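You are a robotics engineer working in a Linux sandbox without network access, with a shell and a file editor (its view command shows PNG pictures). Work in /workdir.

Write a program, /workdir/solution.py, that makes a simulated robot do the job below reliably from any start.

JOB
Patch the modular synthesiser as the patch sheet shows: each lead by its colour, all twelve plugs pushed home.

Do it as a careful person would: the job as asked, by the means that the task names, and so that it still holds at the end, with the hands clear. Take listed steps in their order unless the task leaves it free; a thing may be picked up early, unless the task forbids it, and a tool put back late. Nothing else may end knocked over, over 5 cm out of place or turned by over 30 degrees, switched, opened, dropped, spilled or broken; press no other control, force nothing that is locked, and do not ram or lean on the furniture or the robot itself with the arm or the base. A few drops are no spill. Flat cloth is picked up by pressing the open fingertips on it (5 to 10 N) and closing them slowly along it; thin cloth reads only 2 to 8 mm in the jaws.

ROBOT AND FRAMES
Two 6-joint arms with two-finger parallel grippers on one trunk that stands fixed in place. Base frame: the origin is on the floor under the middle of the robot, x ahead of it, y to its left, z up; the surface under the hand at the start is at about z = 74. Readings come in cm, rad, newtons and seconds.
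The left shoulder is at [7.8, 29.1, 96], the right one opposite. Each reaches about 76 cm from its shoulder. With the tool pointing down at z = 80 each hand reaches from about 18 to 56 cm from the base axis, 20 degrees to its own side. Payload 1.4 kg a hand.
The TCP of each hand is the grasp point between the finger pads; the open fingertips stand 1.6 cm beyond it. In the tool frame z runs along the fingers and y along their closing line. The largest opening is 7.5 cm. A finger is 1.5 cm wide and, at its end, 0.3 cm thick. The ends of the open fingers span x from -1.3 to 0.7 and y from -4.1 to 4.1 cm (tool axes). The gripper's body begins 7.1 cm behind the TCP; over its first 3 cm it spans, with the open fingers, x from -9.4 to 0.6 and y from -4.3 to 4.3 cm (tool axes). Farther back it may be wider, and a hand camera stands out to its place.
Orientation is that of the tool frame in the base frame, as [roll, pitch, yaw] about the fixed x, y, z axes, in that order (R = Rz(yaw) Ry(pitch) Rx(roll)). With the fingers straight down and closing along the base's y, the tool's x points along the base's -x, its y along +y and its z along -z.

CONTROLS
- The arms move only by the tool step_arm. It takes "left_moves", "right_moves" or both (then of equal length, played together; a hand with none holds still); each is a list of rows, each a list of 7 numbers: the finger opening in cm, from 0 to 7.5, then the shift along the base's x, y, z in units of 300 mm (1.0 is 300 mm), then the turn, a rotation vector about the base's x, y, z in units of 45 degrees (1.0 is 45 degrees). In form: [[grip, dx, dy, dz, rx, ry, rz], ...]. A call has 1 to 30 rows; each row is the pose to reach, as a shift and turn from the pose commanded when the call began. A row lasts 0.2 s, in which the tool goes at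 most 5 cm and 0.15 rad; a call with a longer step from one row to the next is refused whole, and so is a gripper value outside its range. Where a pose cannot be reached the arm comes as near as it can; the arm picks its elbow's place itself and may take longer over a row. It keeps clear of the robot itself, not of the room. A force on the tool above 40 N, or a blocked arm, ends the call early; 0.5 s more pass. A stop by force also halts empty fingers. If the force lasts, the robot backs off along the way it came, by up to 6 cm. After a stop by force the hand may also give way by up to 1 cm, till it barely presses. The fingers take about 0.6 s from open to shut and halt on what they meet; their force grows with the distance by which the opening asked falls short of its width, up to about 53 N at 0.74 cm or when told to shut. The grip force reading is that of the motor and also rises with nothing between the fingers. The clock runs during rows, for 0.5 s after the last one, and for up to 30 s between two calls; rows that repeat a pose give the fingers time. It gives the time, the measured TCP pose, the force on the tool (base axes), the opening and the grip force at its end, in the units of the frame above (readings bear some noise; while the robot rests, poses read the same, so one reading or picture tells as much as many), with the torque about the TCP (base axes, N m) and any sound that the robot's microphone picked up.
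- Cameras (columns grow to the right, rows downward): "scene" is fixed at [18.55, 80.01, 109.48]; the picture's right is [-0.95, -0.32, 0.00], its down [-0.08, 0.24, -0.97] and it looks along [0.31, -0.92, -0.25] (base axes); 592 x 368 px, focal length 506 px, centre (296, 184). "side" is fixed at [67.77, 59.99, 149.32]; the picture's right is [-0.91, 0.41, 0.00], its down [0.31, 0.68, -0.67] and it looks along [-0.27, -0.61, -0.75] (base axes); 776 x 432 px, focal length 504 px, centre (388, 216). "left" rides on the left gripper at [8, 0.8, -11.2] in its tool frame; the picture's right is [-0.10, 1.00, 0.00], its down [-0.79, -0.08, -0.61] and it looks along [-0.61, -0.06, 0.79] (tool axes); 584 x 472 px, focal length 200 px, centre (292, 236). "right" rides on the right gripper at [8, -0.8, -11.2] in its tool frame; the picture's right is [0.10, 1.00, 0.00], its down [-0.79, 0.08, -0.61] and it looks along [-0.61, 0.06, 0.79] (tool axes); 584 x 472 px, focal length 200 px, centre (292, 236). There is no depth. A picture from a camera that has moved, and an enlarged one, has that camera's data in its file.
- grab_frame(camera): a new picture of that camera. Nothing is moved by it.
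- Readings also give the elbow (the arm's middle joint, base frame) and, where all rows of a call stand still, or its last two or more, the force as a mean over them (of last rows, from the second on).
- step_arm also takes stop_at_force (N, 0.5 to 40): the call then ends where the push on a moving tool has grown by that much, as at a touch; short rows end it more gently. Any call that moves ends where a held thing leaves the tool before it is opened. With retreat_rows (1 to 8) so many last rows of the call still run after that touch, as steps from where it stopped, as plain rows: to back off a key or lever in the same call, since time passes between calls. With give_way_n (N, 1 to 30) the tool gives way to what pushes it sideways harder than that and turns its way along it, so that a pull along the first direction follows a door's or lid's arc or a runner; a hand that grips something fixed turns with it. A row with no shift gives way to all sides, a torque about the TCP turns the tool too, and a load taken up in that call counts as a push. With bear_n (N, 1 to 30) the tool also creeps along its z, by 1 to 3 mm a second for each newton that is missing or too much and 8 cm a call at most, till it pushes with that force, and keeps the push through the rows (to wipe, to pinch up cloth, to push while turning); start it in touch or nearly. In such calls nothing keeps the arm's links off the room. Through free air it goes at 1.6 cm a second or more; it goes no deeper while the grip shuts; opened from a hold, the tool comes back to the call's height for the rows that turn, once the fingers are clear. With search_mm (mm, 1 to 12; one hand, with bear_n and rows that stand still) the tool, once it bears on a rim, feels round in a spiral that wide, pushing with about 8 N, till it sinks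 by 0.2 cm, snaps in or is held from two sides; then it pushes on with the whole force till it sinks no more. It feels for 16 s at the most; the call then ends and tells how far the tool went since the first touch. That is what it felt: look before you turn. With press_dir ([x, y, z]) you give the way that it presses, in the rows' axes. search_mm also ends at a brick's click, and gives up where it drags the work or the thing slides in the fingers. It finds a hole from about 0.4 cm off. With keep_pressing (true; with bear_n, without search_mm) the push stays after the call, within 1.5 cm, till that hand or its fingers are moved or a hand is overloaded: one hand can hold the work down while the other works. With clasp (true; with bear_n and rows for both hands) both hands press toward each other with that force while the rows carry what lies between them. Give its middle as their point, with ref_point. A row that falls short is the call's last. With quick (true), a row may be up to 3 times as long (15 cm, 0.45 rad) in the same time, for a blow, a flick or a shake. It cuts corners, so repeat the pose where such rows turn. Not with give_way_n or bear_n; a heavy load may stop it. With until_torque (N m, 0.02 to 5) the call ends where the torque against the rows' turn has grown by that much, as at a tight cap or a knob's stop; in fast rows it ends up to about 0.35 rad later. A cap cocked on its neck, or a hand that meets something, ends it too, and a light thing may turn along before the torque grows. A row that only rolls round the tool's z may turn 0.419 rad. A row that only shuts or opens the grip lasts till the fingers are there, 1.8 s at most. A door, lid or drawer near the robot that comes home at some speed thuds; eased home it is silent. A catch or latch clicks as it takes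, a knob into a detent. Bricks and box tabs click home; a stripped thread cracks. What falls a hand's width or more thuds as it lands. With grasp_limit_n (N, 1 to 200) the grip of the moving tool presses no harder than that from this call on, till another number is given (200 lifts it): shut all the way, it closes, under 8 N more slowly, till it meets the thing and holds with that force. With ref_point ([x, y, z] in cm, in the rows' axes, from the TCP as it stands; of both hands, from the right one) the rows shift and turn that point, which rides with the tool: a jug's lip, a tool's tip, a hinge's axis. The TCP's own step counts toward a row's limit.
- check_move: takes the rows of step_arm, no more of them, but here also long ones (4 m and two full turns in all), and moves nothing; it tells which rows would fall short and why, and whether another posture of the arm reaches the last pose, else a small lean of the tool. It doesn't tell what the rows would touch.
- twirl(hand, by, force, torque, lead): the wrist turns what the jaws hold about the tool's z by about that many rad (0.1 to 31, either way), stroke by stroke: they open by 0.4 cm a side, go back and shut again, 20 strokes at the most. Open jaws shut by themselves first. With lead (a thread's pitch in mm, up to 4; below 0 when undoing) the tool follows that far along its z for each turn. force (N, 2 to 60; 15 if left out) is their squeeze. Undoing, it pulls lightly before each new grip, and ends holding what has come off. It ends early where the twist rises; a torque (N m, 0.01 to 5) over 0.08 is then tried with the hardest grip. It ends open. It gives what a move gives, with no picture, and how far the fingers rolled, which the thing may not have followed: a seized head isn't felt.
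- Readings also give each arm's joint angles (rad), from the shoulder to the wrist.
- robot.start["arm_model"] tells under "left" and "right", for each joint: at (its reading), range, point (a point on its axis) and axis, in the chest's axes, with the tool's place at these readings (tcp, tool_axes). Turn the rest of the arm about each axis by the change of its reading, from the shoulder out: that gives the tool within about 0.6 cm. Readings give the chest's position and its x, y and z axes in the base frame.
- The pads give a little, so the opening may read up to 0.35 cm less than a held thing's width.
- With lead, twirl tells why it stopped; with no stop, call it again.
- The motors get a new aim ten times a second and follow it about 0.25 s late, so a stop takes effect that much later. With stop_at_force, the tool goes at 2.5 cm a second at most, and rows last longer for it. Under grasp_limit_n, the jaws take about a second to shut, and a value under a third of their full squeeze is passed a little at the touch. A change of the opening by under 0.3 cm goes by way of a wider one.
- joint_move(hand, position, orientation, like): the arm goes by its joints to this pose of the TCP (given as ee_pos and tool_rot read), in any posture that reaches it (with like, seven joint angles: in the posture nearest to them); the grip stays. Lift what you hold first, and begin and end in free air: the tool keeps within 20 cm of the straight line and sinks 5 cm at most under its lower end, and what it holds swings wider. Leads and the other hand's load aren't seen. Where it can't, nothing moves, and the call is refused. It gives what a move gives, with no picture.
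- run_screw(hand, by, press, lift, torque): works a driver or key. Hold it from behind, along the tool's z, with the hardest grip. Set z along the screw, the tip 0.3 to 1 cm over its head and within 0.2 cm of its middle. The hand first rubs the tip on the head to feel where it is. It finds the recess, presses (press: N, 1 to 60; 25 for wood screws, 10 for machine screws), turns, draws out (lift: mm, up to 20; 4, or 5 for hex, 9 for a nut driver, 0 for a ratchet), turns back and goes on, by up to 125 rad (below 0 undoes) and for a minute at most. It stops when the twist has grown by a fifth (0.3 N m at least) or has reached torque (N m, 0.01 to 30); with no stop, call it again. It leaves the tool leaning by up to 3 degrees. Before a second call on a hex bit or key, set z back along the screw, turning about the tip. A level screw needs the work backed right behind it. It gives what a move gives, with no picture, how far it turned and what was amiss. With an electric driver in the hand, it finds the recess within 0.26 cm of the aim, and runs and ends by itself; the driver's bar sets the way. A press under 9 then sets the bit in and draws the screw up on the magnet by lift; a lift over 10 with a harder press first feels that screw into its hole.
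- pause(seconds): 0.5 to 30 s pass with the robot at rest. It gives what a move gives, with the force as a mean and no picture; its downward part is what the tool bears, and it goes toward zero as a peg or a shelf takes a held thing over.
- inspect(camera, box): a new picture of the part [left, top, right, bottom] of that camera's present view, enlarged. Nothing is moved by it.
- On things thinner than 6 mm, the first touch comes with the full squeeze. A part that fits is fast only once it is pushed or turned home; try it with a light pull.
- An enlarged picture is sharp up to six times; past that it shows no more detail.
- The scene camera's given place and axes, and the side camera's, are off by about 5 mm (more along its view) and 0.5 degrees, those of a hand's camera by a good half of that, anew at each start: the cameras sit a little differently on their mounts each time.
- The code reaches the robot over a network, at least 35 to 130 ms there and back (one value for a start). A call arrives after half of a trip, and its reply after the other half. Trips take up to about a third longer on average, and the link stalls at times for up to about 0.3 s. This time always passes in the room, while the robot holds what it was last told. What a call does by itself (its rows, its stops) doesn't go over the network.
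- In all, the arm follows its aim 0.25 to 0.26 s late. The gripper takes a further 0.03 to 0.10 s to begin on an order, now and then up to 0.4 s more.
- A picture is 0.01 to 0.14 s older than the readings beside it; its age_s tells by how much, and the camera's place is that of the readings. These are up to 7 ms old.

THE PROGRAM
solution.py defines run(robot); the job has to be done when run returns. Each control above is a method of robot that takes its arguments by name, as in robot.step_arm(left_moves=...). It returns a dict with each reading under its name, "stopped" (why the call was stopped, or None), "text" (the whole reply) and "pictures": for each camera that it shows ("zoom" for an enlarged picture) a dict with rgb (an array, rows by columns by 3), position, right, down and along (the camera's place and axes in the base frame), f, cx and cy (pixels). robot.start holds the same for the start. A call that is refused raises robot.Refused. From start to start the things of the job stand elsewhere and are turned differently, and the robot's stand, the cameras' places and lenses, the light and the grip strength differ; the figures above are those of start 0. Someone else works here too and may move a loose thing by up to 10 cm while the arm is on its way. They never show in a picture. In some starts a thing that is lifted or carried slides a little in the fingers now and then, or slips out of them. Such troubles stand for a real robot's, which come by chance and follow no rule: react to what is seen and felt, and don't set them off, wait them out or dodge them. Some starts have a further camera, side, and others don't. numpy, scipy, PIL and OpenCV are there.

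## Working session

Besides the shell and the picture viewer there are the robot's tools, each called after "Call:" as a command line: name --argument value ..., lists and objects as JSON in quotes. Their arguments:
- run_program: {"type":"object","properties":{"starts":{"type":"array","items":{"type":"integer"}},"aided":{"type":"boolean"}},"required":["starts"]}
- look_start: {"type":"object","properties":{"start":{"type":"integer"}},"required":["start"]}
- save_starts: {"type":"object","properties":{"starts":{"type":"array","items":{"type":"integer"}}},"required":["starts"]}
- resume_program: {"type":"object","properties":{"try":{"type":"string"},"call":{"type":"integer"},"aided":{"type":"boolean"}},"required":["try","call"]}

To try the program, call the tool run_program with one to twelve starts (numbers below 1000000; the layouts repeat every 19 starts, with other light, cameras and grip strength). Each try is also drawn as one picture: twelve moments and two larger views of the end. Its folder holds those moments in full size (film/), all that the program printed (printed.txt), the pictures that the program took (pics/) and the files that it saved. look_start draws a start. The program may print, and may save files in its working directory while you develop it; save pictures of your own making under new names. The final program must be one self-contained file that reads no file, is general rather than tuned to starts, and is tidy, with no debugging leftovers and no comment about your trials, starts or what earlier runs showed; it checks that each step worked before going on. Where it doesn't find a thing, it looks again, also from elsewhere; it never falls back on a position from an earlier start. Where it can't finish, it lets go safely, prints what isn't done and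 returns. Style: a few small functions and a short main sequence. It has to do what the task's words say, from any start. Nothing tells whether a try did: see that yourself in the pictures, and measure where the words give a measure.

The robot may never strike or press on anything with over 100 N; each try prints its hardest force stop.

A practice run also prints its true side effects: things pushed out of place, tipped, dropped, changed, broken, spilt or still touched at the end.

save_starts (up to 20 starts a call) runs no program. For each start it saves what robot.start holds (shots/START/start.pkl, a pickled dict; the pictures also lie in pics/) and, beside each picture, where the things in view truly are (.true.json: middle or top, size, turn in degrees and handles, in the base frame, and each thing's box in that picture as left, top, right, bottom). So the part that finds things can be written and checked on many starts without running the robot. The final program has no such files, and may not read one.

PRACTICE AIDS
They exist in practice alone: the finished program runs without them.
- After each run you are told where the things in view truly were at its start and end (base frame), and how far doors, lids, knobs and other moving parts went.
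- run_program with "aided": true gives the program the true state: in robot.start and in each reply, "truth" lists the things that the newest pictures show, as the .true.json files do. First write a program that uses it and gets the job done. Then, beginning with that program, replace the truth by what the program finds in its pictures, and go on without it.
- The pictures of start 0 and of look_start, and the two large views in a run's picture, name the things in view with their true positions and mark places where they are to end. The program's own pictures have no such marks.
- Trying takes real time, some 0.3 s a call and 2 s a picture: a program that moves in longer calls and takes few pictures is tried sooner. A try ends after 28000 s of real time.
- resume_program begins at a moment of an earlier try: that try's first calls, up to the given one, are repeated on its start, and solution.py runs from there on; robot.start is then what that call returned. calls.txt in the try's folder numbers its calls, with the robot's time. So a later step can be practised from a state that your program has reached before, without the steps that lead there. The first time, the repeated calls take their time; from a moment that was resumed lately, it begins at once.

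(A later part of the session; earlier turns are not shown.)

```bash
cd /workdir && cat src/b_plug.py src/c_arm.py
```

```text
# ---------------------------------------------------------------- seeing plugs

# Where a plug's outline is looked at: six points on the front face, then a pair on the sides at each z.
OUTLINE_Z = np.repeat([0.75, 0.55, 0.35, 0.1, -0.15, -0.4, -0.7, -1.0, -1.4, -1.8, -2.0, -2.25, -2.7, -3.1], 2)
WHOLE = np.ones(6 + len(OUTLINE_Z), bool)
BESIDE_JAWS = np.r_[WHOLE[:6], abs(OUTLINE_Z + 0.5) > 0.8]


@dataclass
class Fit:
    """A plug's pose, the covariance of its twist, and how well each point of its outline fits, from 0 to 1."""
    plug: Pose
    covariance: np.ndarray
    fitting: np.ndarray

    def shows(self, points):
        return self.fitting.sum() >= points and self.fitting[:6].sum() >= 1.8

    def merit(self):
        """How well the outline fits, less for a loose plug that would point up, sink into the ground or float."""
        pin = self.plug.R[:, 2]
        afloat = self.plug.p[2] - ground_under(self.plug.p) - resting_height(pin)
        return self.fitting.sum() - 10 * max(pin[2], 0) - min(max(-2 * afloat, afloat), 3)


def colour_mask(picture, colour, strict=False):
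    """How surely each pixel has a lead's colour, from 0 to 1. A strict mask leaves out wood, a pale orange."""
    hue = LEADS[colour][0]
    hsv = cv2.cvtColor(blur(picture.rgb.astype(np.float32), 0.7) / np.float32(picture.white), cv2.COLOR_RGB2HSV)
    off = abs((hsv[..., 0] - hue + 180) % 360 - 180)
    saturation = hsv[..., 1] * np.interp(hsv[..., 2], (0, 25, 70, 160, 220), (0, 0.8, 0.92, 0.97, 1.3))
    ramp = (0.42, 0.7) if strict and colour == "orange" else (0.28, 0.5) if hue < 60 else (0.22, 0.42)
    mask = np.clip(((11 if hue < 60 else 22) - off) / 4 + 0.5, 0, 1) * np.float32(np.interp(saturation, ramp, (0, 1)))
    highlight = cv2.getStructuringElement(cv2.MORPH_ELLIPSE, (3 + 2 * int(min(picture.f, 1200) / 160),) * 2)
    return np.where(hsv[..., 2] > 110, cv2.morphologyEx(mask, cv2.MORPH_CLOSE, highlight), mask)


def plug_outline(plug, eye):
    """Points on plugs' outlines as seen from `eye`, and the outward way at each."""
    pin, view = plug.R[..., None, :, 2], unit(plug.p - eye)[..., None, :]
    slant, across = dot(pin, view)[..., None], unit(np.cross(pin, view))
    away, ahead = np.cross(across, pin) * np.sign(slant), unit(pin - slant * view)
    sine, rounding = np.outer([0.52, 0.7, 0.86], [1, -1]).reshape(-1, 1), 0.12
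    cosine = np.sqrt(1 - sine ** 2)
    face_out = unit(sine * abs(slant) * across + cosine * ahead)
    face = (FACE - rounding) * pin + (PLUG_RADIUS - rounding) * (sine * across - cosine * away) + rounding * face_out
    z = OUTLINE_Z[:, None]
    radius = np.interp(z, *PLUG_PROFILE)
    taper = (radius - np.interp(z - 0.01, *PLUG_PROFILE)) / 0.01
    cosine = np.minimum(taper * abs(slant) / np.sqrt(1.0001 - slant ** 2), 0.9)
    radial = np.resize([1, -1], z.shape) * np.sqrt(1 - cosine ** 2) * across + cosine * away
    return (plug.p[..., None, :] + np.concatenate([face, z * pin + radius * radial], -2),
            np.concatenate([face_out, unit(radial - taper * pin)], -2))


def outline_contrast(picture, mask, plugs, gap):
    """How much higher the mask is `gap` inside the plugs' outlines than outside, at each point of them."""
    points, outward = plug_outline(plugs, picture.pose.p)
    return sample(mask, picture.pixels(points - gap * outward)) - sample(mask, picture.pixels(points + gap * outward))


def ground_under(points):
    return np.where(box_distance(points * [1, 1, 0], *CASE) < 0.5, 0, TABLE)


def resting_height(pins):
    """How high above the ground plugs rest with their pins pointing these ways."""
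    sine = -pins[..., 2]
    cosine = np.sqrt(1.0001 - sine ** 2)
    return np.maximum(PLUG_RADIUS * cosine + 0.9 * abs(sine), 0.17 * cosine + (FACE + PIN_LENGTH) * sine)


def in_work_area(points):
    return ((points > [-32, -36, TABLE - 3]) & (points < [24, 36, 8])).all(-1)


def guess_plugs(picture, colour):
    """Rough poses of what may be plugs, the likeliest first. They are sought where the colour is thickest."""
    mask, eye = colour_mask(picture, colour, strict=True), picture.pose.p
    thickness = blur(cv2.distanceTransform(np.uint8(mask > 0.6), cv2.DIST_L2, 5), 1.0)
    peaks = (thickness > picture.f / 170) & (thickness >= cv2.dilate(thickness, np.ones((9, 9), np.uint8)))
    pins = unit(heading(np.arange(24) * np.pi / 12) - np.array([0, 0.4, 1, 2.5])[:, None, None] * Z).reshape(-1, 3)
    soft, found = blur(mask, max(0.6, picture.f / 300)), []
    for ray, half_width in zip(picture.rays(np.argwhere(peaks)[:, ::-1] + 0.5), thickness[peaks]):
        by_size = PLUG_RADIUS * picture.f / (half_width + 0.7)
        depths = (np.array([[TABLE], [0]]) + resting_height(pins) - eye[2]) / min(ray[2], -1e-3)
        depths = np.vstack([depths, by_size + 0 * depths[0]])[..., None] + np.zeros(3)
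        places = eye + depths[..., None] * ray + np.array([-0.3, 0.2, 0.7])[:, None] * pins[:, None]
        some = in_work_area(places) & (abs(np.log(np.maximum(depths, 1) / by_size)) < 0.4)
        if some.any():
            plugs = pointing(places[some], np.broadcast_to(pins[:, None], places.shape)[some])
            contrast = outline_contrast(picture, soft, plugs, 0.22)
            parts = np.stack([part.mean(1) for part in np.split(contrast, [6, 22], 1)])
            afloat = abs(plugs.p[:, 2] - ground_under(plugs.p) - resting_height(plugs.R[..., 2]))
            end_on = abs(plugs.R[..., 2] @ unit(ray)) > 0.88
            scores = (parts.sum(0) + parts.min(0)) / 4 - 0.03 * afloat - end_on
            found.append((scores.max(), plugs[np.argmax(scores)]))
    guesses = []
    for score, plug in sorted(found, key=lambda item: -item[0]):
        if score > 0.42 and all(norm(np.cross(plug.p - other.p, unit(plug.p - eye))) > 2 for other in guesses):
            guesses.append(plug)
            plug.score = score  # DEV
            note('guess %s %.2f' % (colour, score), plug.p, plug.R[:, 2])  # DEV
    return guesses


def snap_outline(picture, mask, guess, prior, visible, twist):
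    """Draw a plug's outline, from `twist` of a guess on, to the edges of the masked colour."""
    smooth, scale = blur(picture.rgb.astype(np.float32), 0.8), picture.scale(guess.p)
    slop = 0.5 + 0.02 * scale

    def pixels(twists):
        return picture.pixels(plug_outline(guess.twisted(twists), picture.pose.p)[0])

    for reach in np.maximum(2, np.round(np.array([0.3, 0.15, 0.07, 0.04]) * scale)):
        points, outward = plug_outline(guess.twisted(twist), picture.pose.p)
        inward = unit(picture.pixels(points - 0.01 * outward) - picture.pixels(points))
        found, rise = nearest_edge(smooth, picture.pixels(points), inward, reach, mask)
        usable = visible & (rise > 3) & picture.shows(found, 3)
        twist, covariance, errors = robust_fit(lambda t: dot(pixels(t) - found, inward), twist, prior,
                                               usable * 0.15, max(slop, reach / 4))
    return Fit(guess.twisted(twist), covariance, usable * np.exp(-0.5 * (errors / slop) ** 2))


def fit_plug(picture, colour, guess, prior, visible=WHOLE):
    """Fit a plug's outline near a guess whose twist has the covariance `prior`."""
    mask, scale, inverse = colour_mask(picture, colour), picture.scale(guess.p), np.linalg.inv(prior)

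    def score(twists, sigma):
        contrast = outline_contrast(picture, blur(mask, max(sigma * scale, 0.7)), guess.twisted(twists), 1.3 * sigma)
        return contrast @ np.where(visible, 1, 0.3) + contrast[:, :6].sum(1) - 0.2 * dot(twists @ inverse, twists)

    fit = snap_outline(picture, mask, guess, prior, visible, random_search(score, prior, np.geomspace(0.2, 0.07, 5)))
    fitlog(picture, colour, guess, prior, fit)  # DEV
    return fit


def fit_loose_plug(picture, colour, guess, doubt, earlier=None):
    """Fit a plug at whichever slant to the view suits best.

    One that lies flat, within `doubt` of the ground, is preferred, and so is one that points as it did `earlier`.
    """
    eye, mask = picture.pose.p, colour_mask(picture, colour)
    first = fit_plug(picture, colour, guess, spread(0.2, 0.3, 1.5, guess.p - eye))
    view, pin = unit(first.plug.p - eye), first.plug.R[:, 2]
    ahead, face = unit(pin - (pin @ view) * view), first.plug.p + FACE * pin
    fits = [(0, first)]
    for slant in np.radians([-50, -22, 22, 50]):
        pin = np.cos(slant) * ahead + np.sin(slant) * view
        fit = snap_outline(picture, mask, pointing(face - FACE * pin, pin), spread(0.25, 0.3, 2, view), WHOLE, np.zeros(6))
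        fits.append((0, fit))
    if earlier and earlier.R[:, 2] @ pin > 0:
        same = pointing(face - FACE * earlier.R[:, 2], earlier.R[:, 2])
        fits.append((1.5, snap_outline(picture, mask, same, spread(0.04, 0.3, 2, view), WHOLE, np.zeros(6))))
    for ground in (TABLE, 0):
        pin = unit(ahead - ahead[2] / min(view[2], -0.05) * view)
        flat = pointing(face + (ground + PLUG_RADIUS - face[2]) / min(view[2], -0.05) * view - FACE * pin, pin)
        if norm(flat.p - first.plug.p) < 6 and ground_under(flat.p) == ground:
            fit = snap_outline(picture, mask, flat, np.diag([0.015, 0.015, 0.3, 2, 2, doubt]) ** 2, WHOLE, np.zeros(6))
            fits.append((4 - abs(fit.plug.R[2, 2]) / 0.05 - abs(fit.plug.p[2] - flat.p[2]) / (2 * doubt), fit))
    note('   starts', ' '.join('%.0f(%.2f,%.1f)' % (m + f.merit(), f.plug.R[2, 2], f.plug.p[2]) for m, f in fits))  # DEV
    best = max(fits, key=lambda item: item[0] + item[1].merit())[1]
    fitlog(picture, colour, guess, None, best)  # DEV
    return best


def spread(angle, shift, depth=0.0, view=Z):
    """A twist's covariance: `angle` and `shift` every way, and `depth` more along `view`."""
    covariance = np.diag([angle] * 3 + [shift] * 3) ** 2
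    covariance[3:, 3:] += depth ** 2 * np.outer(unit(view), unit(view))
    return covariance


def held_spread(tool, plug):
    """The covariance of a held plug's twist: it may have slid and turned between the jaws, but hardly across them."""
    closing = tool.R[:, 1]
    covariance = spread(0.025, 0.25, 0.25, plug.R[:, 2])
    covariance[:3, :3] += 0.13 ** 2 * np.outer(closing, closing)
    return covariance


# ---------------------------------------------------------------- the arms

BODY, NECK = (-0.15, 1.1), (-2.8, 0.45)  # where the jaws can take a plug: its z, and their width on it
PLAY = 1.1  # how much wider the jaws open
OPEN = BODY[1] + PLAY
TIPS = 12


class Trouble(Exception):
    """A step did not work."""


def gripper_spheres(hand, opening):
    """Spheres (x, y, z, radius) that outline the gripper in the tool frame; the first TIPS are on its fingertips.

    An open fingertip has a radius below zero, as it may rest on what a plug lies on.
    """
    spheres = [(x, side * (gap / 2 + 0.3), 1.6, radius) for gap, radius in ((min(opening - PLAY, BODY[1]), 0), (opening, -0.3))
               for x in (-0.45, 0.7) for side in (1, -1)]
    for z in (0.5, -0.6, -1.6, -2.6, -3.6, -4.8, -6):
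        back = np.interp(z, (-4.8, -3.1, 1.6), (-9.5, -5, -0.45))
        thickness = np.interp(z, (-5.3, -1, 1.6), (2.1, 0.65, 0.3))
        spheres += [(x, side * (opening / 2 + thickness), z, 0)
                    for x in np.linspace(back, 0.7, 2 + int(-back / 2)) for side in (1, -1)]
    spheres += [(*point, 0.2) for point in grid(np.linspace(-9.4, 0.6, 5), np.linspace(-4.3, 4.3, 4), [-7.1])]
    spheres += [(*point, 0.2) for point in grid([-9.4, -4.4, 0.6], [-4.3, 4.3], [-10])]
    spheres += [(-4.4, 0, -12, 3.3), (-4.4, 0, -17, 6)]
    side = 0.8 if hand == "left" else -0.8
    return np.float32(spheres + [(1.5, side, -11.2, 0.7), (4.5, side, -11.2, 0.7), (8, side, -11.2, 1.6)])


def gravity_torques(points, axes, tool):
    """Roughly what the arm's weight puts on its second to fifth joint, in N m."""
    masses = ((1.4, points[..., 1:3, :].mean(-2), 2), (1.0, points[..., 2:4, :].mean(-2), 3),
              (0.9, points[..., 4, :], 4), (0.7, tool.p - 7 * tool.R[..., 2], 6))
    return np.stack([sum(0.098 * kg * dot(axes[..., j, :], np.cross(Z, centre - points[..., j, :]))
                         for kg, centre, link in masses if link > j) for j in range(1, 5)], -1)


class Arm:
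    """One arm, moved in the synth frame.

    The motors' readings are off by joint offsets, sag and a shift, and the camera sits askew on its mount. A Kalman
    filter learns these errors from each picture of the panel; its last six values take what is left, and fade as the
    arm moves.
    """
    OFFSETS, SAG, SHIFT, MOUNT, REST = slice(0, 6), slice(6, 10), slice(10, 13), slice(13, 19), slice(19, 25)
    PRIOR = np.repeat([0.04, 0.002, 0.01, 1.2, 0.006, 0.25, 0.004, 0.12], [6, 3, 1, 3, 3, 3, 3, 3])

    def __init__(self, rig, hand):
        self.rig, self.hand = rig, hand
        self.lens = Picture.of(rig.robot.start["pictures"][hand])
        self.mount = self.reading().inverse() @ self.lens.pose
        self.errors, self.doubt = np.zeros(len(self.PRIOR)), np.diag(self.PRIOR ** 2)
        self.aim, self.slack = self.joints(), SLACK.copy()
        self.opening, self.looks, self.grip = 7.5, 0, None

    def reading(self):
        return Pose(np.array(self.rig.state[f"{self.hand}_ee_pos"]),
                    Rotation.from_euler("xyz", self.rig.state[f"{self.hand}_tool_rot"]).as_matrix())

    def joints(self):
        return joint_angles(self.hand, self.reading())

    def width(self):
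        return self.rig.state[f"{self.hand}_gripper_width"]

    def joint_errors(self, q):
        sag = self.errors[self.SAG] * gravity_torques(*arm_chain(self.hand, q))
        return self.errors[self.OFFSETS] + sag @ np.eye(6)[1:5]

    def tool_error(self):
        return self.errors[self.REST] + np.r_[0, 0, 0, self.errors[self.SHIFT]]

    def pose(self, q=None):
        """The tool's true pose at these joint readings (by default the present ones)."""
        q = self.joints() if q is None else q
        return self.rig.synth.inverse() @ arm_chain(self.hand, q + self.joint_errors(q))[2].twisted(self.tool_error())

    def joints_for(self, tool):
        """What the joints read when the tool truly is at these poses."""
        q = joint_angles(self.hand, (self.rig.synth @ tool).twisted(-self.tool_error()))
        return q - self.joint_errors(q - self.errors[self.OFFSETS])

    def camera(self, tool=None):
        return (tool or self.pose()) @ self.mount.twisted(self.errors[self.MOUNT])

    def error_slopes(self):
        """How each error twists the camera."""
        q = self.joints()
        points, axes, tool = arm_chain(self.hand, q + self.joint_errors(q))
        lens = (tool @ self.mount).p
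        joints = np.hstack([axes, np.cross(axes, lens - points)]).T
        rest = np.eye(6)
        rest[3:, :3] = np.cross(np.eye(3), lens - tool.p).T
        slopes = [joints, joints[:, 1:5] * gravity_torques(points, axes, tool), np.eye(6)[:, 3:],
                  np.kron(np.eye(2), tool.R), rest]
        return np.kron(np.eye(2), self.rig.synth.R.T) @ np.hstack(slopes)

    def camera_doubt(self):
        """The covariance of the camera's twist."""
        slopes = self.error_slopes()
        return slopes @ self.doubt @ slopes.T

    def blind(self):
        """The part of the camera's picture that the gripper hides."""
        spheres, mask = gripper_spheres(self.hand, self.opening)[:-5, :3], np.zeros(self.lens.size[::-1], np.float32)
        for part in (spheres[:, 1] > 0, spheres[:, 1] < 0, spheres[:, 2] < -7):
            outline = np.int32(self.lens.pixels(spheres[part], self.mount))
            cv2.fillConvexPoly(mask, cv2.convexHull(np.vstack([outline, outline + np.int32([0, 30])])), 1)
        return mask

    def zoom(self, at=None, radius=None):
        picture = self.rig.photograph(self.hand, replace(self.lens, pose=self.camera()), at, radius)
        relog(replace(picture, pose=self.camera()), '')  # DEV
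        return replace(picture, pose=self.camera())

    def look(self):
        """A picture, and whether the panel was found in it; the arm's errors are learnt from that."""
        picture, slopes, expected = self.zoom(), self.error_slopes(), self.camera_doubt()
        found = picture.pose.p[2] > 2.5 and locate_camera(picture, expected + spread(0.002, 0.05), self.blind())
        if found:
            gain = self.doubt @ slopes.T @ np.linalg.inv(expected + 4 * found[1] + 1e-8 * np.eye(6))
            self.errors += gain @ found[0]
            self.doubt -= gain @ slopes @ self.doubt
            self.doubt = (self.doubt + self.doubt.T) / 2
            self.looks += 1
            picture.pose = self.camera()
        if found and picture.pose.p[2] > 15:
            picture.white = self.lens.white = grey_tint(picture)
        relog(picture, 'located' if found else 'UNLOCATED')  # DEV
        return picture, bool(found)

    def play(self, rows, opening=None):
        """Play rows of joint angles; tells why the call was stopped, if it was."""
        self.opening = self.opening if opening is None else opening
        twists = arm_chain(self.hand, self.aim)[2].twist_to(arm_chain(self.hand, np.array(rows))[2])
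        moves = np.column_stack([np.full(len(rows), self.opening), twists[:, 3:] / 30, twists[:, :3] / (np.pi / 4)])
        before = self.reading()
        self.rig.state = self.rig.robot.step_arm(**{f"{self.hand}_moves": moves.tolist()})
        stopped = self.rig.state["stopped"]
        self.rig.snaps += "snap" in str(self.rig.state.get("heard"))
        self.aim = self.joints() if stopped else rows[-1]
        moved = before.twist_to(self.reading())
        fade = np.ones(len(self.PRIOR))
        fade[self.REST] = np.exp(-norm(moved[:3]) / 0.8 - norm(moved[3:]) / 20 - 0.01)
        self.errors *= fade
        self.doubt = self.doubt * np.outer(fade, fade) + np.diag((1 - fade ** 2) * self.PRIOR ** 2)
        played(self, len(rows))  # DEV
        return stopped

    def halt(self):
        """Make the present pose the commanded one."""
        state, self.aim = self.rig.state, self.joints()
        position, orientation, like = (list(state[f"{self.hand}_{name}"]) for name in ("ee_pos", "tool_rot", "joint angles"))
        with suppress(self.rig.robot.Refused):
            self.rig.state = self.rig.robot.joint_move(hand=self.hand, position=position, orientation=orientation, like=like)
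            note('HALTED', 1e3 * (self.aim - self.joints()), self.rig.state['clock'] - state['clock'], self.rig.state['stopped'])  # DEV

    def behind(self, q):
        """How far the tool is from where it would be at these joint angles; a rad counts as 10 cm."""
        twist = arm_chain(self.hand, q)[2].twist_to(self.reading())
        return norm(twist[3:]) + 10 * norm(twist[:3])

    def steer(self, aims, speed=4.0, hold=0, leash=np.inf):
        """Lead the aim through these joint angles, by `speed` cm a row at most, and keep it for `hold` rows.

        Tells whether the arm came along, without a stop and within `leash` of its aim.
        """
        aims = np.vstack([self.aim, aims])
        fine = np.vstack([np.linspace(a, b, 10, endpoint=False) for a, b in zip(aims, aims[1:])] + [aims[-1]])
        tools = arm_chain(self.hand, fine)[2]
        steps = tools[:-1].twist_to(tools[1:])
        times = np.r_[0, np.cumsum(np.maximum(norm(steps[:, :3]) / 0.135, norm(steps[:, 3:]) / speed) + 1e-6)]
        ticks = np.r_[np.linspace(0, times[-1], int(np.ceil(times[-1])) + 1)[1:], [times[-1]] * hold]
        rows = np.column_stack([np.interp(ticks, times, angles) for angles in fine.T])
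        for part in np.array_split(rows, (len(rows) + 19) // 20):
            if self.play(part):
                return False
            if self.behind(self.aim) > leash:
                note('ASTRAY %.1f' % self.behind(self.aim), self.aim, self.joints())  # DEV
                self.halt()
                return False
        return True

    def leading(self, path):
        """Aims for a path of joint angles: each ahead of its joint by what the friction holds that back."""
        path = np.vstack([self.joints(), path])
        ahead = [np.clip(self.aim - path[0], -self.slack, self.slack)]
        for move in np.diff(path, axis=0):
            ahead.append(np.where(abs(move) > 0.0015, self.slack * np.sign(move), ahead[-1]))
        return (path + ahead)[1:]

    def follow(self, path, speed=4.0, hold=1):
        """Go through joint angles. From how far the arm then falls short, its load and friction are learnt."""
        aims = self.leading(path)
        if not self.steer(aims, speed, hold, leash=4.6):
            raise Trouble(f"the {self.hand} arm was held up on its way")
        if (abs(path[-1] - self.joints()) > SLACK + 0.006).any():
            note('  rest', 1e3 * (path[-1] - self.joints()))  # DEV
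            self.play([self.aim])
        short = path[-1] - self.joints()
        self.aim = self.aim - short / max(1.5, self.behind(path[-1]) / 1.1)
        self.slack += 0.15 * np.clip(short, -0.004, 0.004) * np.sign(aims[-1] - path[-1])
        self.slack = np.clip(self.slack, 0.4 * SLACK, 1.6 * SLACK)
        note('   short', 1e3 * short, 'slack', 1e3 * self.slack)  # DEV

    def move(self, goal, speed=2.0, hold=1):
        """Go straight to a pose."""
        start = self.pose()
        twist = start.twist_to(goal)
        shares = np.linspace(0, 1, 2 + int(norm(twist[3:]) / 2.5 + norm(twist[:3]) / 0.2))[1:]
        self.follow(np.clip(self.joints_for(start.twisted(np.outer(shares, twist))), JOINT_LOW, JOINT_HIGH), speed, hold)

    def settle(self, goal, tolerance, tries):
        """Go to a nearby pose, again and again until the fingertips rest within `tolerance` of their place."""
        for k in range(tries):
            self.move(goal, speed=1.5)
            miss = (self.pose().outer(FINGERTIP[None]) - goal.outer(FINGERTIP[None]))[0]
            note('settle', k, -miss, np.degrees(self.pose().twist_to(goal)[:3]))  # DEV
            if norm(miss * [1, 1, 0.6]) < tolerance:
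                break

    def pushing_aim(self, tool, force):
        """The aim with which the soft joints hold the tool at a pose while it pushes down with `force`."""
        q = self.joints_for(tool)
        points, axes, at = arm_chain(self.hand, q)
        return q - force * np.cross(axes, at.outer(FINGERTIP[None]) - points)[..., 2] / STIFFNESS

    def set_opening(self, opening):
        self.play([self.aim], opening)
        return self.width()


class Rig:
    """The robot, its last readings, and what is known of the synth."""

    def __init__(self, robot):
        self.robot, self.state = robot, robot.start
        self.synth = None  # its pose in the base frame
        self.fixed = None  # the name of the fixed camera that found it, and its view
        self.seated = {}  # jack: the colour of the plug in it
        self.arms = [Arm(self, hand) for hand in HANDS]
        self.busy = None  # the arm that is over the table
        self.lying = dict.fromkeys(LEADS, np.zeros((0, 3)))  # colour: where that lead was seen before the synth
        self.snaps = self.failures = 0
        self.random = np.random.default_rng(0)

    def jacks_of(self, colour):
        return [jack for jack, held in self.seated.items() if held == colour]

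    def photograph(self, camera, view, at=None, radius=None):
        """A picture from a camera whose whole `view` is known, enlarged to show `radius` around the point `at`."""
        if at is None:
            reply = self.robot.grab_frame(camera=camera)
        else:
            half = view.size * np.clip(radius * view.scale(at) / view.size.min(), 1 / 12, 1 / 2)
            middle = np.clip(view.pixels(at[None])[0], half, view.size - half)
            box = [int(round(edge)) for edge in (*(middle - half), *(middle + half))]
            reply = self.robot.inspect(camera=camera, box=box)
        data = reply["pictures"][camera if at is None else "zoom"]
        tapped(reply); keep(camera, replace(Picture.of(data), pose=view.pose, white=view.white))  # DEV
        return replace(Picture.of(data), pose=view.pose, white=view.white)
```

```bash
cd /workdir && cat src/d_plan.py src/e_find.py
```

```text
# ---------------------------------------------------------------- planning

ARCH = 11.0  # how high a plugged lead stands over the panel


def room_distance(rig, points, stand=18.0, spare=None):
    """How far points are from the table, the synth and its plugs (but the one in `spare`), and the things around."""
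    points = np.float32(points)
    boxes = [CASE, ((3.2, -20.5, -9), (5, 20.5, 1.6)), ((-14, -36, -9), (11, -27, -2.5))]
    boxes += [(JACKS[jack] - 0.65, JACKS[jack] + [0.65, 0.65, 4.0]) for jack in rig.seated if jack != spare]
    in_base = np.float32(rig.synth.outer(points.reshape(-1, 3))).reshape(points.shape)
    in_base[..., 1] = abs(in_base[..., 1])
    return np.min([points[..., 2] - TABLE, 0.94 * (stand - points[..., 0]) + 0.34 * (points[..., 2] - TABLE),
                   box_distance(in_base, (-20, -1, 76), (17.5, 45.5, 86)), box_distance(in_base, (-2, 23, 76), (14, 37, 125)),
                   *(box_distance(points, *box) for box in boxes)], 0)


def clearances(arm, tools, opening=OPEN, **room):
    """How far each sphere of the gripper is from the room, at each pose."""
    spheres = gripper_spheres(arm.hand, opening)
    return room_distance(arm.rig, tools.outer(spheres[:, :3]), **room) - spheres[:, 3]


def brushing(arm, tools):
    """How deep the gripper is among the plugged leads' arches, at each pose."""
    spheres = gripper_spheres(arm.hand, OPEN)[::-3]
    points, depth = np.float32(tools.outer(spheres[:, :3])), np.zeros(tools.p.shape[:-1])
    for colour in set(arm.rig.seated.values()):
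        ends = np.array([JACKS[jack] for jack, held in arm.rig.seated.items() if held == colour])
        if len(ends) == 2:
            inside = spheres[:, 3] - box_distance(points, ends.min(0) - [2, 2, 0], ends.max(0) + [2, 2, ARCH])
            depth += np.clip(inside, 0, 2).mean(-1)
    return depth


def plan_way(arm, goal, tether=None, stand=18.0):
    """Joint angles that lead to a tool pose, clear of the room; a tether (place, length) keeps the fingertips near."""
    start, end = arm.joints(), np.clip(arm.joints_for(goal), JOINT_LOW, JOINT_HIGH)
    offsets = np.vstack([grid([0, -5], [0], [0, 3, 7, 12, 18]), [-10, 0, 3]])
    first, last = (np.clip(arm.joints_for(pose.shifted(offsets)), np.minimum(EASY_LOW, q), np.maximum(EASY_HIGH, q))
                   for pose, q in ((arm.pose(), start), (goal, end)))
    ways = np.array([[start, a, b, end] for a in first for b in last])
    along = np.concatenate([np.linspace(ways[:, k], ways[:, k + 1], count, axis=1) for k, count in enumerate((4, 12, 4))], 1)
    tools = arm.pose(along.reshape(-1, 6))
    tools = Pose(tools.p.reshape(len(ways), -1, 3), tools.R.reshape(len(ways), -1, 3, 3))
    costs = norm(np.diff(tools.p, axis=1)).sum(1) / 25 + 1.5 * brushing(arm, tools).sum(1)
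    if tether:
        costs += 2 * np.maximum(norm(tools.p - tether[0]).max(1) - tether[1], 0)
    best = np.inf, None
    for k in np.argsort(costs):
        if costs[k] < best[0]:
            room = clearances(arm, tools[k], arm.opening, stand=stand).min(1)
            wanted = np.minimum(np.minimum(room[0] + 0.4 * norm(tools.p[k] - tools.p[k, 0]), 3.5),
                                room[-1] + 0.4 * norm(tools.p[k] - tools.p[k, -1]))
            best = min(best, (costs[k] + 3 * np.maximum(wanted - room, 0).max(), k))
    note('way', 'cost %.1f (%.1f)' % (best[0], costs[best[1]]), offsets[best[1] // len(offsets)], offsets[best[1] % len(offsets)])  # DEV
    return ways[best[1], 1:]


def within_reach(arm, tool, shift):
    """The tool pose shifted by as much of `shift` as the arm can reach, but by a third of it at least."""
    tools = tool.shifted(np.outer(np.linspace(1, 1 / 3, 9), shift))
    return tools[np.argmax(np.minimum(joint_margin(arm.joints_for(tools)), -0.02))]


def tipped_to_reach(arm, tool):
    """Joint angles for a tool pose that is tipped forward as far as the arm needs to reach it."""
    side = heading(arm.joints_for(tool)[0] + np.pi / 2) @ arm.rig.synth.R
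    q = arm.joints_for(tool.twisted(np.outer(np.arange(0, -1.8, -0.1), np.r_[side, 0, 0, 0])))
    margin = np.minimum(q - EASY_LOW, EASY_HIGH - q)[:, :4].min(1)
    return np.clip(q[np.argmax(np.minimum(margin, 0.03))], EASY_LOW, EASY_HIGH)


def share_in_view(arm, tools, points):
    """How many of the points the camera shows from each tool pose, past the gripper and the case, from 0 to 1."""
    cameras = arm.camera(tools)
    pixels = arm.lens.pixels(points, cameras)
    sight = points + np.array([0.05, 0.1, 0.2, 0.35])[:, None, None, None] * (cameras.p[:, None] - points)
    unhidden = (sample(arm.blind(), pixels) == 0) & (box_distance(sight, *CASE) > 0).all(0)
    return (arm.lens.shows(pixels, 25) & unhidden).mean(1)


def plan_view(arm, targets, eye):
    """A tool pose from which the camera, about at `eye`, sees most of the targets past the gripper; and its merit."""
    rng, count = arm.rig.random, 5000
    q = rng.uniform(JOINT_LOW, JOINT_HIGH, (count, 6))
    toward = arm.rig.synth.outer(eye[None])[0] - SHOULDERS[arm.hand]
    q[:, :5] = q[:, :5] * [0, 0, 0, 0.65, 0.6] + [np.arctan2(toward[1], toward[0]), 0.5, 1.5, 0.5, 0]
    R = arm.rig.synth.R.T @ arm_chain(arm.hand, q)[2].R
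    eyes = eye + rng.normal(0, [3, 5, 3], (count, 3))
    tools = Pose(eyes - R @ arm.mount.p, R)
    q = arm.joints_for(tools)
    tools, q, eyes = (values[joint_margin(q) > 0.05] for values in (tools, q, eyes))
    if not len(q):
        return None, -np.inf
    panel = np.minimum(share_in_view(arm, tools, np.array(list(JACKS.values())) + 0.1 * Z), 0.5)
    merit = 10 * share_in_view(arm, tools, targets) + 4 * panel - norm(eyes - eye) / 8 - 0.4 * abs(q - arm.joints()).max(1)
    best = np.argsort(-merit)[:60]
    merit = merit[best] + np.minimum(clearances(arm, tools[best]).min(1) - 6, 0) - 5 * brushing(arm, tools[best])
    return tools[best[np.argmax(merit)]], merit.max()


@dataclass
class Grip:
    """A way to take a plug: its pose in the shut jaws, the tool's pose, the way back, the jaws' width open and shut."""
    arm: Arm
    plug: Pose
    held: Pose
    tool: Pose
    back: np.ndarray
    opening: float
    width: float
    merit: float


def held_plug(angle, depth, part=BODY):
    """A plug in the tool frame, at `angle` from the fingers toward the camera, their tips `depth` past its axis."""
    pin = np.stack([np.sin(angle), 0 * angle, np.cos(angle)], -1)
    side = np.cross(Y, pin)
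    sunk = np.sign(angle) * (depth - 0.575 * abs(np.cos(angle)))
    return Pose(FINGERTIP - part[0] * pin + sunk[..., None] * side, np.stack([side, Y + 0 * pin, pin], -1))


def jaw_opening(part, skew):
    """How far the jaws open for a part of a plug that lies askew between them."""
    return (part[1] + PLAY + np.sin(abs(skew))) / np.cos(skew)


def spun(plug, rolls):
    return plug @ Pose(np.zeros((len(rolls), 3)), turn(np.outer(rolls, Z)))


def stand_behind(plug):
    """Where the patch sheet's stand may begin."""
    return max(18.0, plug.p[0] + 2.5)


def best_grip(arm, plug, angles, skew, bonus, part=BODY, spare=None):
    """The best grip on a part of a plug, or None.

    It is sought over the roll about the plug, the plug's angle in the jaws (in the range `angles`, each worth
    bonus(angle)), the jaws' skew to the plug, the fingertips' depth, and a shift aside that keeps a finger off a wall.
    """
    rng, room = arm.rig.random, dict(spare=spare, stand=stand_behind(plug))
    low, high = np.array([[-4, 4], angles, [-skew, skew], [0.1 if skew else 0.25, 0.75], [-0.25, 0.25]]).T
    level = unit(np.cross(Z, plug.R[:, 2]))

    def grips(options):
        roll, angle, skews, depth, aside = options.T
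        held, swivel = held_plug(angle, depth, part), turn(np.outer(skews, X))
        middle = (part[0] - 1.4 * np.maximum(abs(skews[:, None]) - 0.5, 0)) * Z
        lying = spun(plug, roll).shifted(np.outer(aside, level)) @ Pose(middle - part[0] * swivel[..., 2], swivel)
        tools = lying @ held.inverse()
        return held, tools, unit(lying.R[..., 0] * np.sign(angle)[:, None] - tools.R[..., 2] + 0.5 * Z)

    def merits(options):
        _, tools, back = grips(options)
        _, angle, skews, depth, aside = options.T
        q, rise = arm.joints_for(tools), tools.shifted(2.5 * back)
        margin = np.minimum(joint_margin(q), joint_margin(arm.joints_for(rise)) + 0.05)
        gaps = clearances(arm, tools, jaw_opening(part, np.median(abs(skews))), **room)
        fault = (np.maximum(-gaps.min(1), 0) + 5 * np.maximum(-margin, 0)
                 + np.maximum(1.5 - room_distance(arm.rig, plug.p + 4 * back, **room), 0))
        return (bonus(angle) + 4 * np.minimum(margin, 0.2) + 2 * np.minimum(gaps[:, TIPS:].min(1), 0.7)
                + 4 * np.minimum(depth, 0.6) + 0.5 * depth - 1.5 * abs(skews) - 1.5 * abs(aside) - 10 * fault
                - abs(tools.R[:, 2, 1]) - 2 * brushing(arm, tools) - 0.1 * abs(q - arm.joints()).max(1)), fault

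    options = rng.uniform(low, high, (12000 if skew else 3000, 5))
    reach = joint_margin(joint_angles(arm.hand, arm.rig.synth @ grips(options)[1]))
    options = options[(reach > -0.06) & (bonus(options[:, 1]) > -9)][:500]
    if not len(options):
        return None
    for size in (0.2, 0.12, 0.07, 0.04, 0.02):
        best = options[np.argsort(-merits(options)[0])[:8]]
        nearby = best[rng.integers(len(best), size=130)] + size * rng.normal(0, [0.7, 0.8, 1, 1.2, 2], (130, 5))
        options = np.clip(np.vstack([best, nearby]), low, high)
    merit, fault = merits(options)
    k = np.argmax(merit)
    held, tool, back = (value[k] for value in grips(options))
    grip = Grip(arm, plug, held, tool, back, jaw_opening(part, options[k, 2]), part[1], merit[k])
    grip.text = ('NECK ' if part is NECK else '') + '%s phi%d tilt%d skew%d e%.2f aside%.2f gap%.2f fault%.2f m%.1f' % (arm.hand[0], np.degrees(options[k, 1]), np.degrees(np.arcsin(tool.R[2, 1])), np.degrees(options[k, 2]), options[k, 3], options[k, 4], clearances(arm, tool[None], grip.opening, **room)[0, TIPS:].min(), fault[k], merit[k])  # DEV
    return grip if fault[k] < (0.45 if skew else 0.05) else None


def close_view(grip):
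    """A tool pose a little short of a grip, from which the camera shows the whole plug."""
    arm, side = grip.arm, unit(np.cross(Z, grip.plug.R[:, 2]))
    shifts = grid([5, 3.5, 2.5], [0, 2, 4], [0, -1.5, -3], [0, -1.5, 1.5])
    tools = grip.tool.shifted(shifts @ np.stack([grip.back, Z, *grip.tool.R.T[:2]]))
    outline = grip.plug.p + grid([-2.2, -1.2, -0.2, 0.6, 1.3], [-0.5, 0.5]) @ np.stack([grip.plug.R[:, 2], side])
    gaps = clearances(arm, tools, grip.opening, stand=stand_behind(grip.plug)).min(1)
    merit = (6 * share_in_view(arm, tools, outline) - 0.25 * norm(shifts - shifts[0]) + 3 * np.minimum(gaps, 1.5)
             + 20 * np.minimum(joint_margin(arm.joints_for(tools)), 0.01))
    note('closeview', shifts[np.argmax(merit)], share_in_view(arm, tools, outline)[[0, np.argmax(merit)]], gaps[[0, np.argmax(merit)]])  # DEV
    return tools[np.argmax(merit)]


def best_seat(arm, held, jack):
    """The best of a held plug's poses when it is home in a jack, and its merit."""
    plugs = spun(home_pose(jack), np.radians(np.arange(0, 360, 6)))
    tools = plugs @ held.inverse()
    ahead = unit(tools.R[..., 2] * [1, 1, 0])
    plugs, tools, ahead = (values[ahead[:, 0] > 0] for values in (plugs, tools, ahead))
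    margin = np.min([joint_margin(arm.joints_for(tools.shifted(by))) for by in (0 * Z, 6 * Z, -4 * ahead)]
                    + [joint_margin(arm.pushing_aim(tools, 18)) + 0.1], 0)
    gap = clearances(arm, tools, spare=jack)[:, TIPS:].min(1)
    merit = 4 * np.minimum(margin, 0.2) + 2 * np.minimum(gap - 0.9, 0) - 2 * brushing(arm, tools) + 0.8 * ahead[:, 0]
    merit[(margin < 0.01) | (gap < 0.1)] = -10
    return plugs[np.argmax(merit)], merit.max()


def inserting_grips(arm, plugs, jack, spare=None):
    """For each plug, the best grip with which the arm can both take it and push it into the jack, or None."""
    angles = np.radians([25, 40, 50, 57, 63, 68])
    worth = np.array([best_seat(arm, held_plug(angle, 0.55), jack)[1] for angle in angles])
    worth = np.where(worth > -10, worth - 3 * (angles - np.radians(48)) ** 2, -200)
    return [best_grip(arm, plug, angles[[0, -1]], 0, lambda angle: np.interp(angle, angles, worth), spare=spare)
            for plug in plugs]


def carrying_grips(arm, plug):
    """The best grips on a plug's body and on its neck, each if there is one."""
    grips = (best_grip(arm, plug, (-2.6, 2.6), 0.9, lambda angle: -20.0 * (abs(angle) < 0.4)),
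             best_grip(arm, plug, (-1.6, 2.4), 0.5, lambda angle: -20.0 * (abs(angle) < 0.4) - 0.8, NECK))
    return [grip for grip in grips if grip]


def gap_to_leads(rig, points, colours, most):
    """How far points are from where the loose leads of these colours lie, but `most` at most."""
    lying = np.vstack([np.zeros((0, 3))] + [rig.lying[colour] for colour in colours if not rig.jacks_of(colour)])
    return norm(points[..., None, :2] - lying[:, :2]).min(-1, initial=most)


def elbow_room(rig, plugs, colour):
    """How far plugs of a lead lie from the other leads, as far as it matters to the jaws."""
    others = [other for other in LEADS if other != colour]
    return gap_to_leads(rig, plugs.outer(np.outer([-1, 0.7], Z)), others, 2.2).min(-1)


def ease(arm, tools):
    """The merit of tool poses: within reach, and clear of the room and the plugged leads."""
    margin, gap = joint_margin(arm.joints_for(tools)), clearances(arm, tools)[:, TIPS:].min(1)
    return (np.interp(margin, (-0.11, -0.1, 0, 0.2), (-40, -2.5, 0, 0.8)) + 6 * np.minimum(gap - 0.5, 0)
            - 2 * brushing(arm, tools))


def places_by_jack(jack, length):
    """Places and headings for a lead's second plug, drawn out straight from the jack of its first, and their merits."""
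    reach, yaw = grid(length - np.array([7.5, 9, 11]), np.radians(np.arange(90, 271, 5))).T
    places = JACKS[jack] + reach[:, None] * heading(yaw)
    x = places[:, 0]
    return places, heading(yaw), 0.3 * (reach - length + 7.5) - 3 * np.maximum(-18 - x, 0) - 20 * (abs(x + 6.3) < 2)


def places_in_lane(rig, colour):
    """The same for a loose lead. It is to lie along the synth's front, inside those that are plugged in before it."""
    (_, length, *jacks), rank = LEADS[colour], list(LEADS).index(colour)
    x, y, yaw = grid(np.arange(-18, -9), np.arange(-23, 24, 2), np.radians([-98, -90, -82, 82, 90, 98])).T
    places = np.stack([x, y, 0 * x], 1)
    cables = places[:, None] - np.linspace(0, length + 8, 7)[:, None] * heading(yaw)[:, None]
    aside = cables[..., 1].mean(1) - np.mean([JACKS[jack][1] for jack in jacks])
    merit = (gap_to_leads(rig, cables, list(LEADS)[:rank], 2).mean(1) - 0.1 * abs(aside) - 0.1 * abs(x + 16 - rank)
             - 0.5 * abs(cables[:, -1, 0] + 16 - rank) - np.maximum(abs(cables[:, -1, 1]) - 23, 0))
    return places, heading(yaw), merit - 2


def best_place(grip, colour):
    """Where to lay a held plug, clear of other leads, so that it can be taken again for inserting; and the merit."""
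    arm, rig = grip.arm, grip.arm.rig
    jacks = rig.jacks_of(colour)
    places, pins, merit = places_by_jack(jacks[0], LEADS[colour][1]) if jacks else places_in_lane(rig, colour)
    places[:, 2] = ground_under(places) + PLUG_RADIUS
    plugs = Pose(places, np.stack([Z + 0 * pins, np.cross(pins, Z), pins], -1))
    laid = plugs @ Pose(0 * Z, turn(np.pi * Z * (grip.held.R[0, 2] < 0)))
    merit += 1.3 * elbow_room(rig, plugs, colour) - np.maximum(abs(places[:, 1]) - 23, 0)
    some = np.argsort(40 * (joint_margin(arm.joints_for(laid @ grip.held.inverse())) < -0.1) - merit)[:200]
    again = plugs[some] @ held_plug(np.radians(58), 0.5).inverse()
    merit = (merit[some] + ease(arm, laid[some] @ grip.held.inverse())
             + np.max([ease(other, again) - (other is not arm) for other in rig.arms], 0))
    note('place', plugs.p[some[np.argmax(merit)]], pins[some[np.argmax(merit)]], '%.1f' % merit.max())  # DEV
    return laid[some[np.argmax(merit)]], merit.max()


# ---------------------------------------------------------------- finding things

PARKED = np.array([0.6, -0.4, 1.2, 1.0, 0, 0])


def find_synth(rig):
    """Find the synth with a fixed camera, or check that it still stands where it was found."""
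    if rig.busy:
        park(rig.busy)
    for camera in (name for name in ("scene", "side") if name in rig.robot.start["pictures"]):
        view = Picture.of(rig.robot.grab_frame(camera=camera)["pictures"][camera])
        for rough in chain([rig.synth] if rig.synth else [], likely_synth_poses(view)):
            seen = replace(view, pose=rough.inverse() @ view.pose)
            picture = rig.photograph(camera, seen, 0 * Z, 15)
            found = locate_camera(picture, placement_doubt(picture))
            if found:
                seen.pose = seen.pose.twisted(found[0])
                seen.white = grey_tint(seen)
                synth = view.pose @ seen.pose.inverse()
                synth = flat_pose(*synth.p[:2], np.arctan2(synth.R[1, 0], synth.R[0, 0]))
                if not rig.synth or norm(synth.outer(20 * Y[None]) - rig.synth.outer(20 * Y[None]))[0] + norm(synth.p - rig.synth.p) > 1:
                    rig.synth = synth
                    note('SYNTH', synth.p, np.degrees(rotvec(synth.R)[2]))  # DEV
                rig.fixed = camera, seen
                return True
    return False


def go(arm, goal, **limits):
    """Bring an arm's tool to a pose in free air, after parking the other arm."""
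    rig = arm.rig
    if rig.busy not in (None, arm):
        park(rig.busy)
    rig.busy = arm
    arm.follow(plan_way(arm, goal, **limits), hold=2)


def park(arm):
    q = PARKED * [1 if arm.hand == "left" else -1, 1, 1, 1, 1, 1]
    arm.follow(plan_way(arm, arm.pose(q)) if arm is arm.rig.busy else [q])
    arm.rig.busy = None


def survey(rig, targets, eye, arms):
    """Look at the targets from about `eye` with one of the arms; gives that arm and its picture."""
    for attempt in range(4):
        if attempt == 2:
            find_synth(rig)
        for arm in arms:
            arm.opening = OPEN
        views = [(arm, *plan_view(arm, targets, eye)) for arm in arms]
        arm, tool, merit = max(views, key=lambda view: view[2] + 2 * (view[0] is rig.busy))
        note('survey', arm.hand, eye, ['%.1f' % v[2] for v in views], arm.camera(tool).p if tool else None)  # DEV
        if tool:
            go(arm, tool)
            picture, located = arm.look()
            if located:
                return arm, picture
        eye = eye * [0.8, 0.7, 1]
    raise Trouble("the hand's camera doesn't show the panel")


def fit_from_side(rig, colour, plug, covariance):
    """A plug's pose, improved by the fixed camera if that shows its front end."""
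    camera, view = rig.fixed
    if view.shows(view.pixels(plug.p[None]), 10)[0]:
        fit = fit_plug(rig.photograph(camera, view, plug.p, 3), colour, plug, covariance)
        if fit.shows(6):
            return fit.plug
    return plug


def locate_plug(arm, colour, rough, seen_before=False):
    """The pose of a loose plug that the hand's camera shows near a rough pose, or None."""
    picture, doubt = arm.zoom(rough.p, 4), np.sqrt(0.02 + arm.camera_doubt()[5, 5])
    for guesses in (guess_plugs(picture, colour)[:2], [rough]):
        fits = [fit_loose_plug(picture, colour, guess, doubt, rough if seen_before else None) for guess in guesses]
        if any(fit.shows(17) for fit in fits):
            plug = min((fit.plug for fit in fits if fit.shows(17)), key=lambda plug: norm(plug.p - rough.p))
            to_eye = picture.pose.p - plug.p
            return plug.shifted(max(TABLE + PLUG_RADIUS - plug.p[2], 0) * to_eye / max(to_eye[2], 5))
    return None


def note_leads(rig, picture):
    """Remember where the leads lie on the table before the synth."""
    for colour in LEADS:
        rays = picture.rays(np.argwhere(colour_mask(picture, colour, strict=True) > 0.5)[:, ::-1] + 0.5)
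        points = picture.pose.p + rays * (TABLE + 0.3 - picture.pose.p[2]) / np.minimum(rays[:, 2:], -1e-3)
        points = points[box_distance(points, (-23, -26, -9), (-6.3, 26, 0)) < 0]
        rig.lying[colour] = np.unique(np.round(points / 0.7), axis=0) * 0.7
    note('lying', {c: len(p) for c, p in rig.lying.items()}); dump(dict(kind='lying', lying=dict(rig.lying), clock=rig.state['clock']))  # DEV


def find_loose_plugs(rig, colour):
    """Look before the synth and behind it, from ever other places, for the loose plugs of a lead."""
    plugged = rig.jacks_of(colour)
    for attempt in range(6):
        behind = attempt % 2 and (attempt > 1 or not plugged)
        targets = grid([10.5, 14, 18] if behind else np.arange(-23, 2, 3), np.arange(-24, 25, 4), [TABLE + 1])
        targets[box_distance(targets, *CASE) < 0, 2] = 1
        for jack in plugged:
            targets = targets[norm(targets - JACKS[jack]) < LEADS[colour][1] + 4]
        eye = np.array([2 if behind else -16, targets[:, 1].mean(), 26]) + rig.random.normal(0, [2, 5, 1]) * min(rig.failures + attempt // 2, 2)
        arm, picture = survey(rig, targets, eye, rig.arms)
        if not behind:
            note_leads(rig, picture)
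        guesses = [guess for guess in guess_plugs(picture, colour) if not any(
            norm(np.cross(JACKS[jack] + 1.5 * Z - guess.p, unit(guess.p - picture.pose.p))) < 1.6 for jack in plugged)]
        plugs = []
        for guess in guesses[:4]:
            plug = len(plugs) + len(plugged) < 2 and locate_plug(arm, colour, guess)
            if plug and all(norm(plug.p - place) > 2 for place in [p.p for p in plugs] + [JACKS[jack] + Z for jack in plugged]):
                plugs.append(plug)
                report(rig, colour, 'found', plug)  # DEV
        if plugs:
            return plugs
    raise Trouble(f"no loose {colour} plug is in view")


def height_in_jack(picture, jack, colour):
    """How far a picture shows the plug in a jack to stand above home, or None."""
    fit = fit_plug(picture, colour, home_pose(jack).shifted(0.2 * Z), np.diag([0.03, 0.03, 0.03, 0.08, 0.08, 0.35]) ** 2)
    return fit.plug.p[2] - FACE if fit.shows(12) else None


def plug_heights(rig):
    """How far each plugged plug stands above home; None for one that no view shows in its jack."""
    heights = dict.fromkeys(rig.seated)
    for attempt in range(6):
        doubtful = [jack for jack, height in heights.items() if height is None or (attempt < 3 and height > LOOSE)]
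        if not doubtful:
            break
        targets = np.array([JACKS[jack] + Z for jack in doubtful])
        first = targets[rig.random.integers(len(targets))]
        eye = np.array([-20, (first if attempt else targets.mean(0))[1], 17]) + rig.random.normal(0, [2, 4, 2]) * min(attempt, 2)
        arm, _ = survey(rig, targets, eye, rig.arms)
        while doubtful:
            middle = np.array([-1.5, JACKS[doubtful[0]][1], 1])
            picture = arm.zoom(middle, 6.5)
            for jack in [jack for jack in doubtful if abs(JACKS[jack][1] - middle[1]) < 5.5]:
                doubtful.remove(jack)
                seen = [h for h in (heights[jack], height_in_jack(picture, jack, rig.seated[jack])) if h is not None]
                heights[jack] = min(seen, default=None)
        note('heights', {j: h and round(float(h), 2) for j, h in heights.items()})  # DEV
    return heights
```

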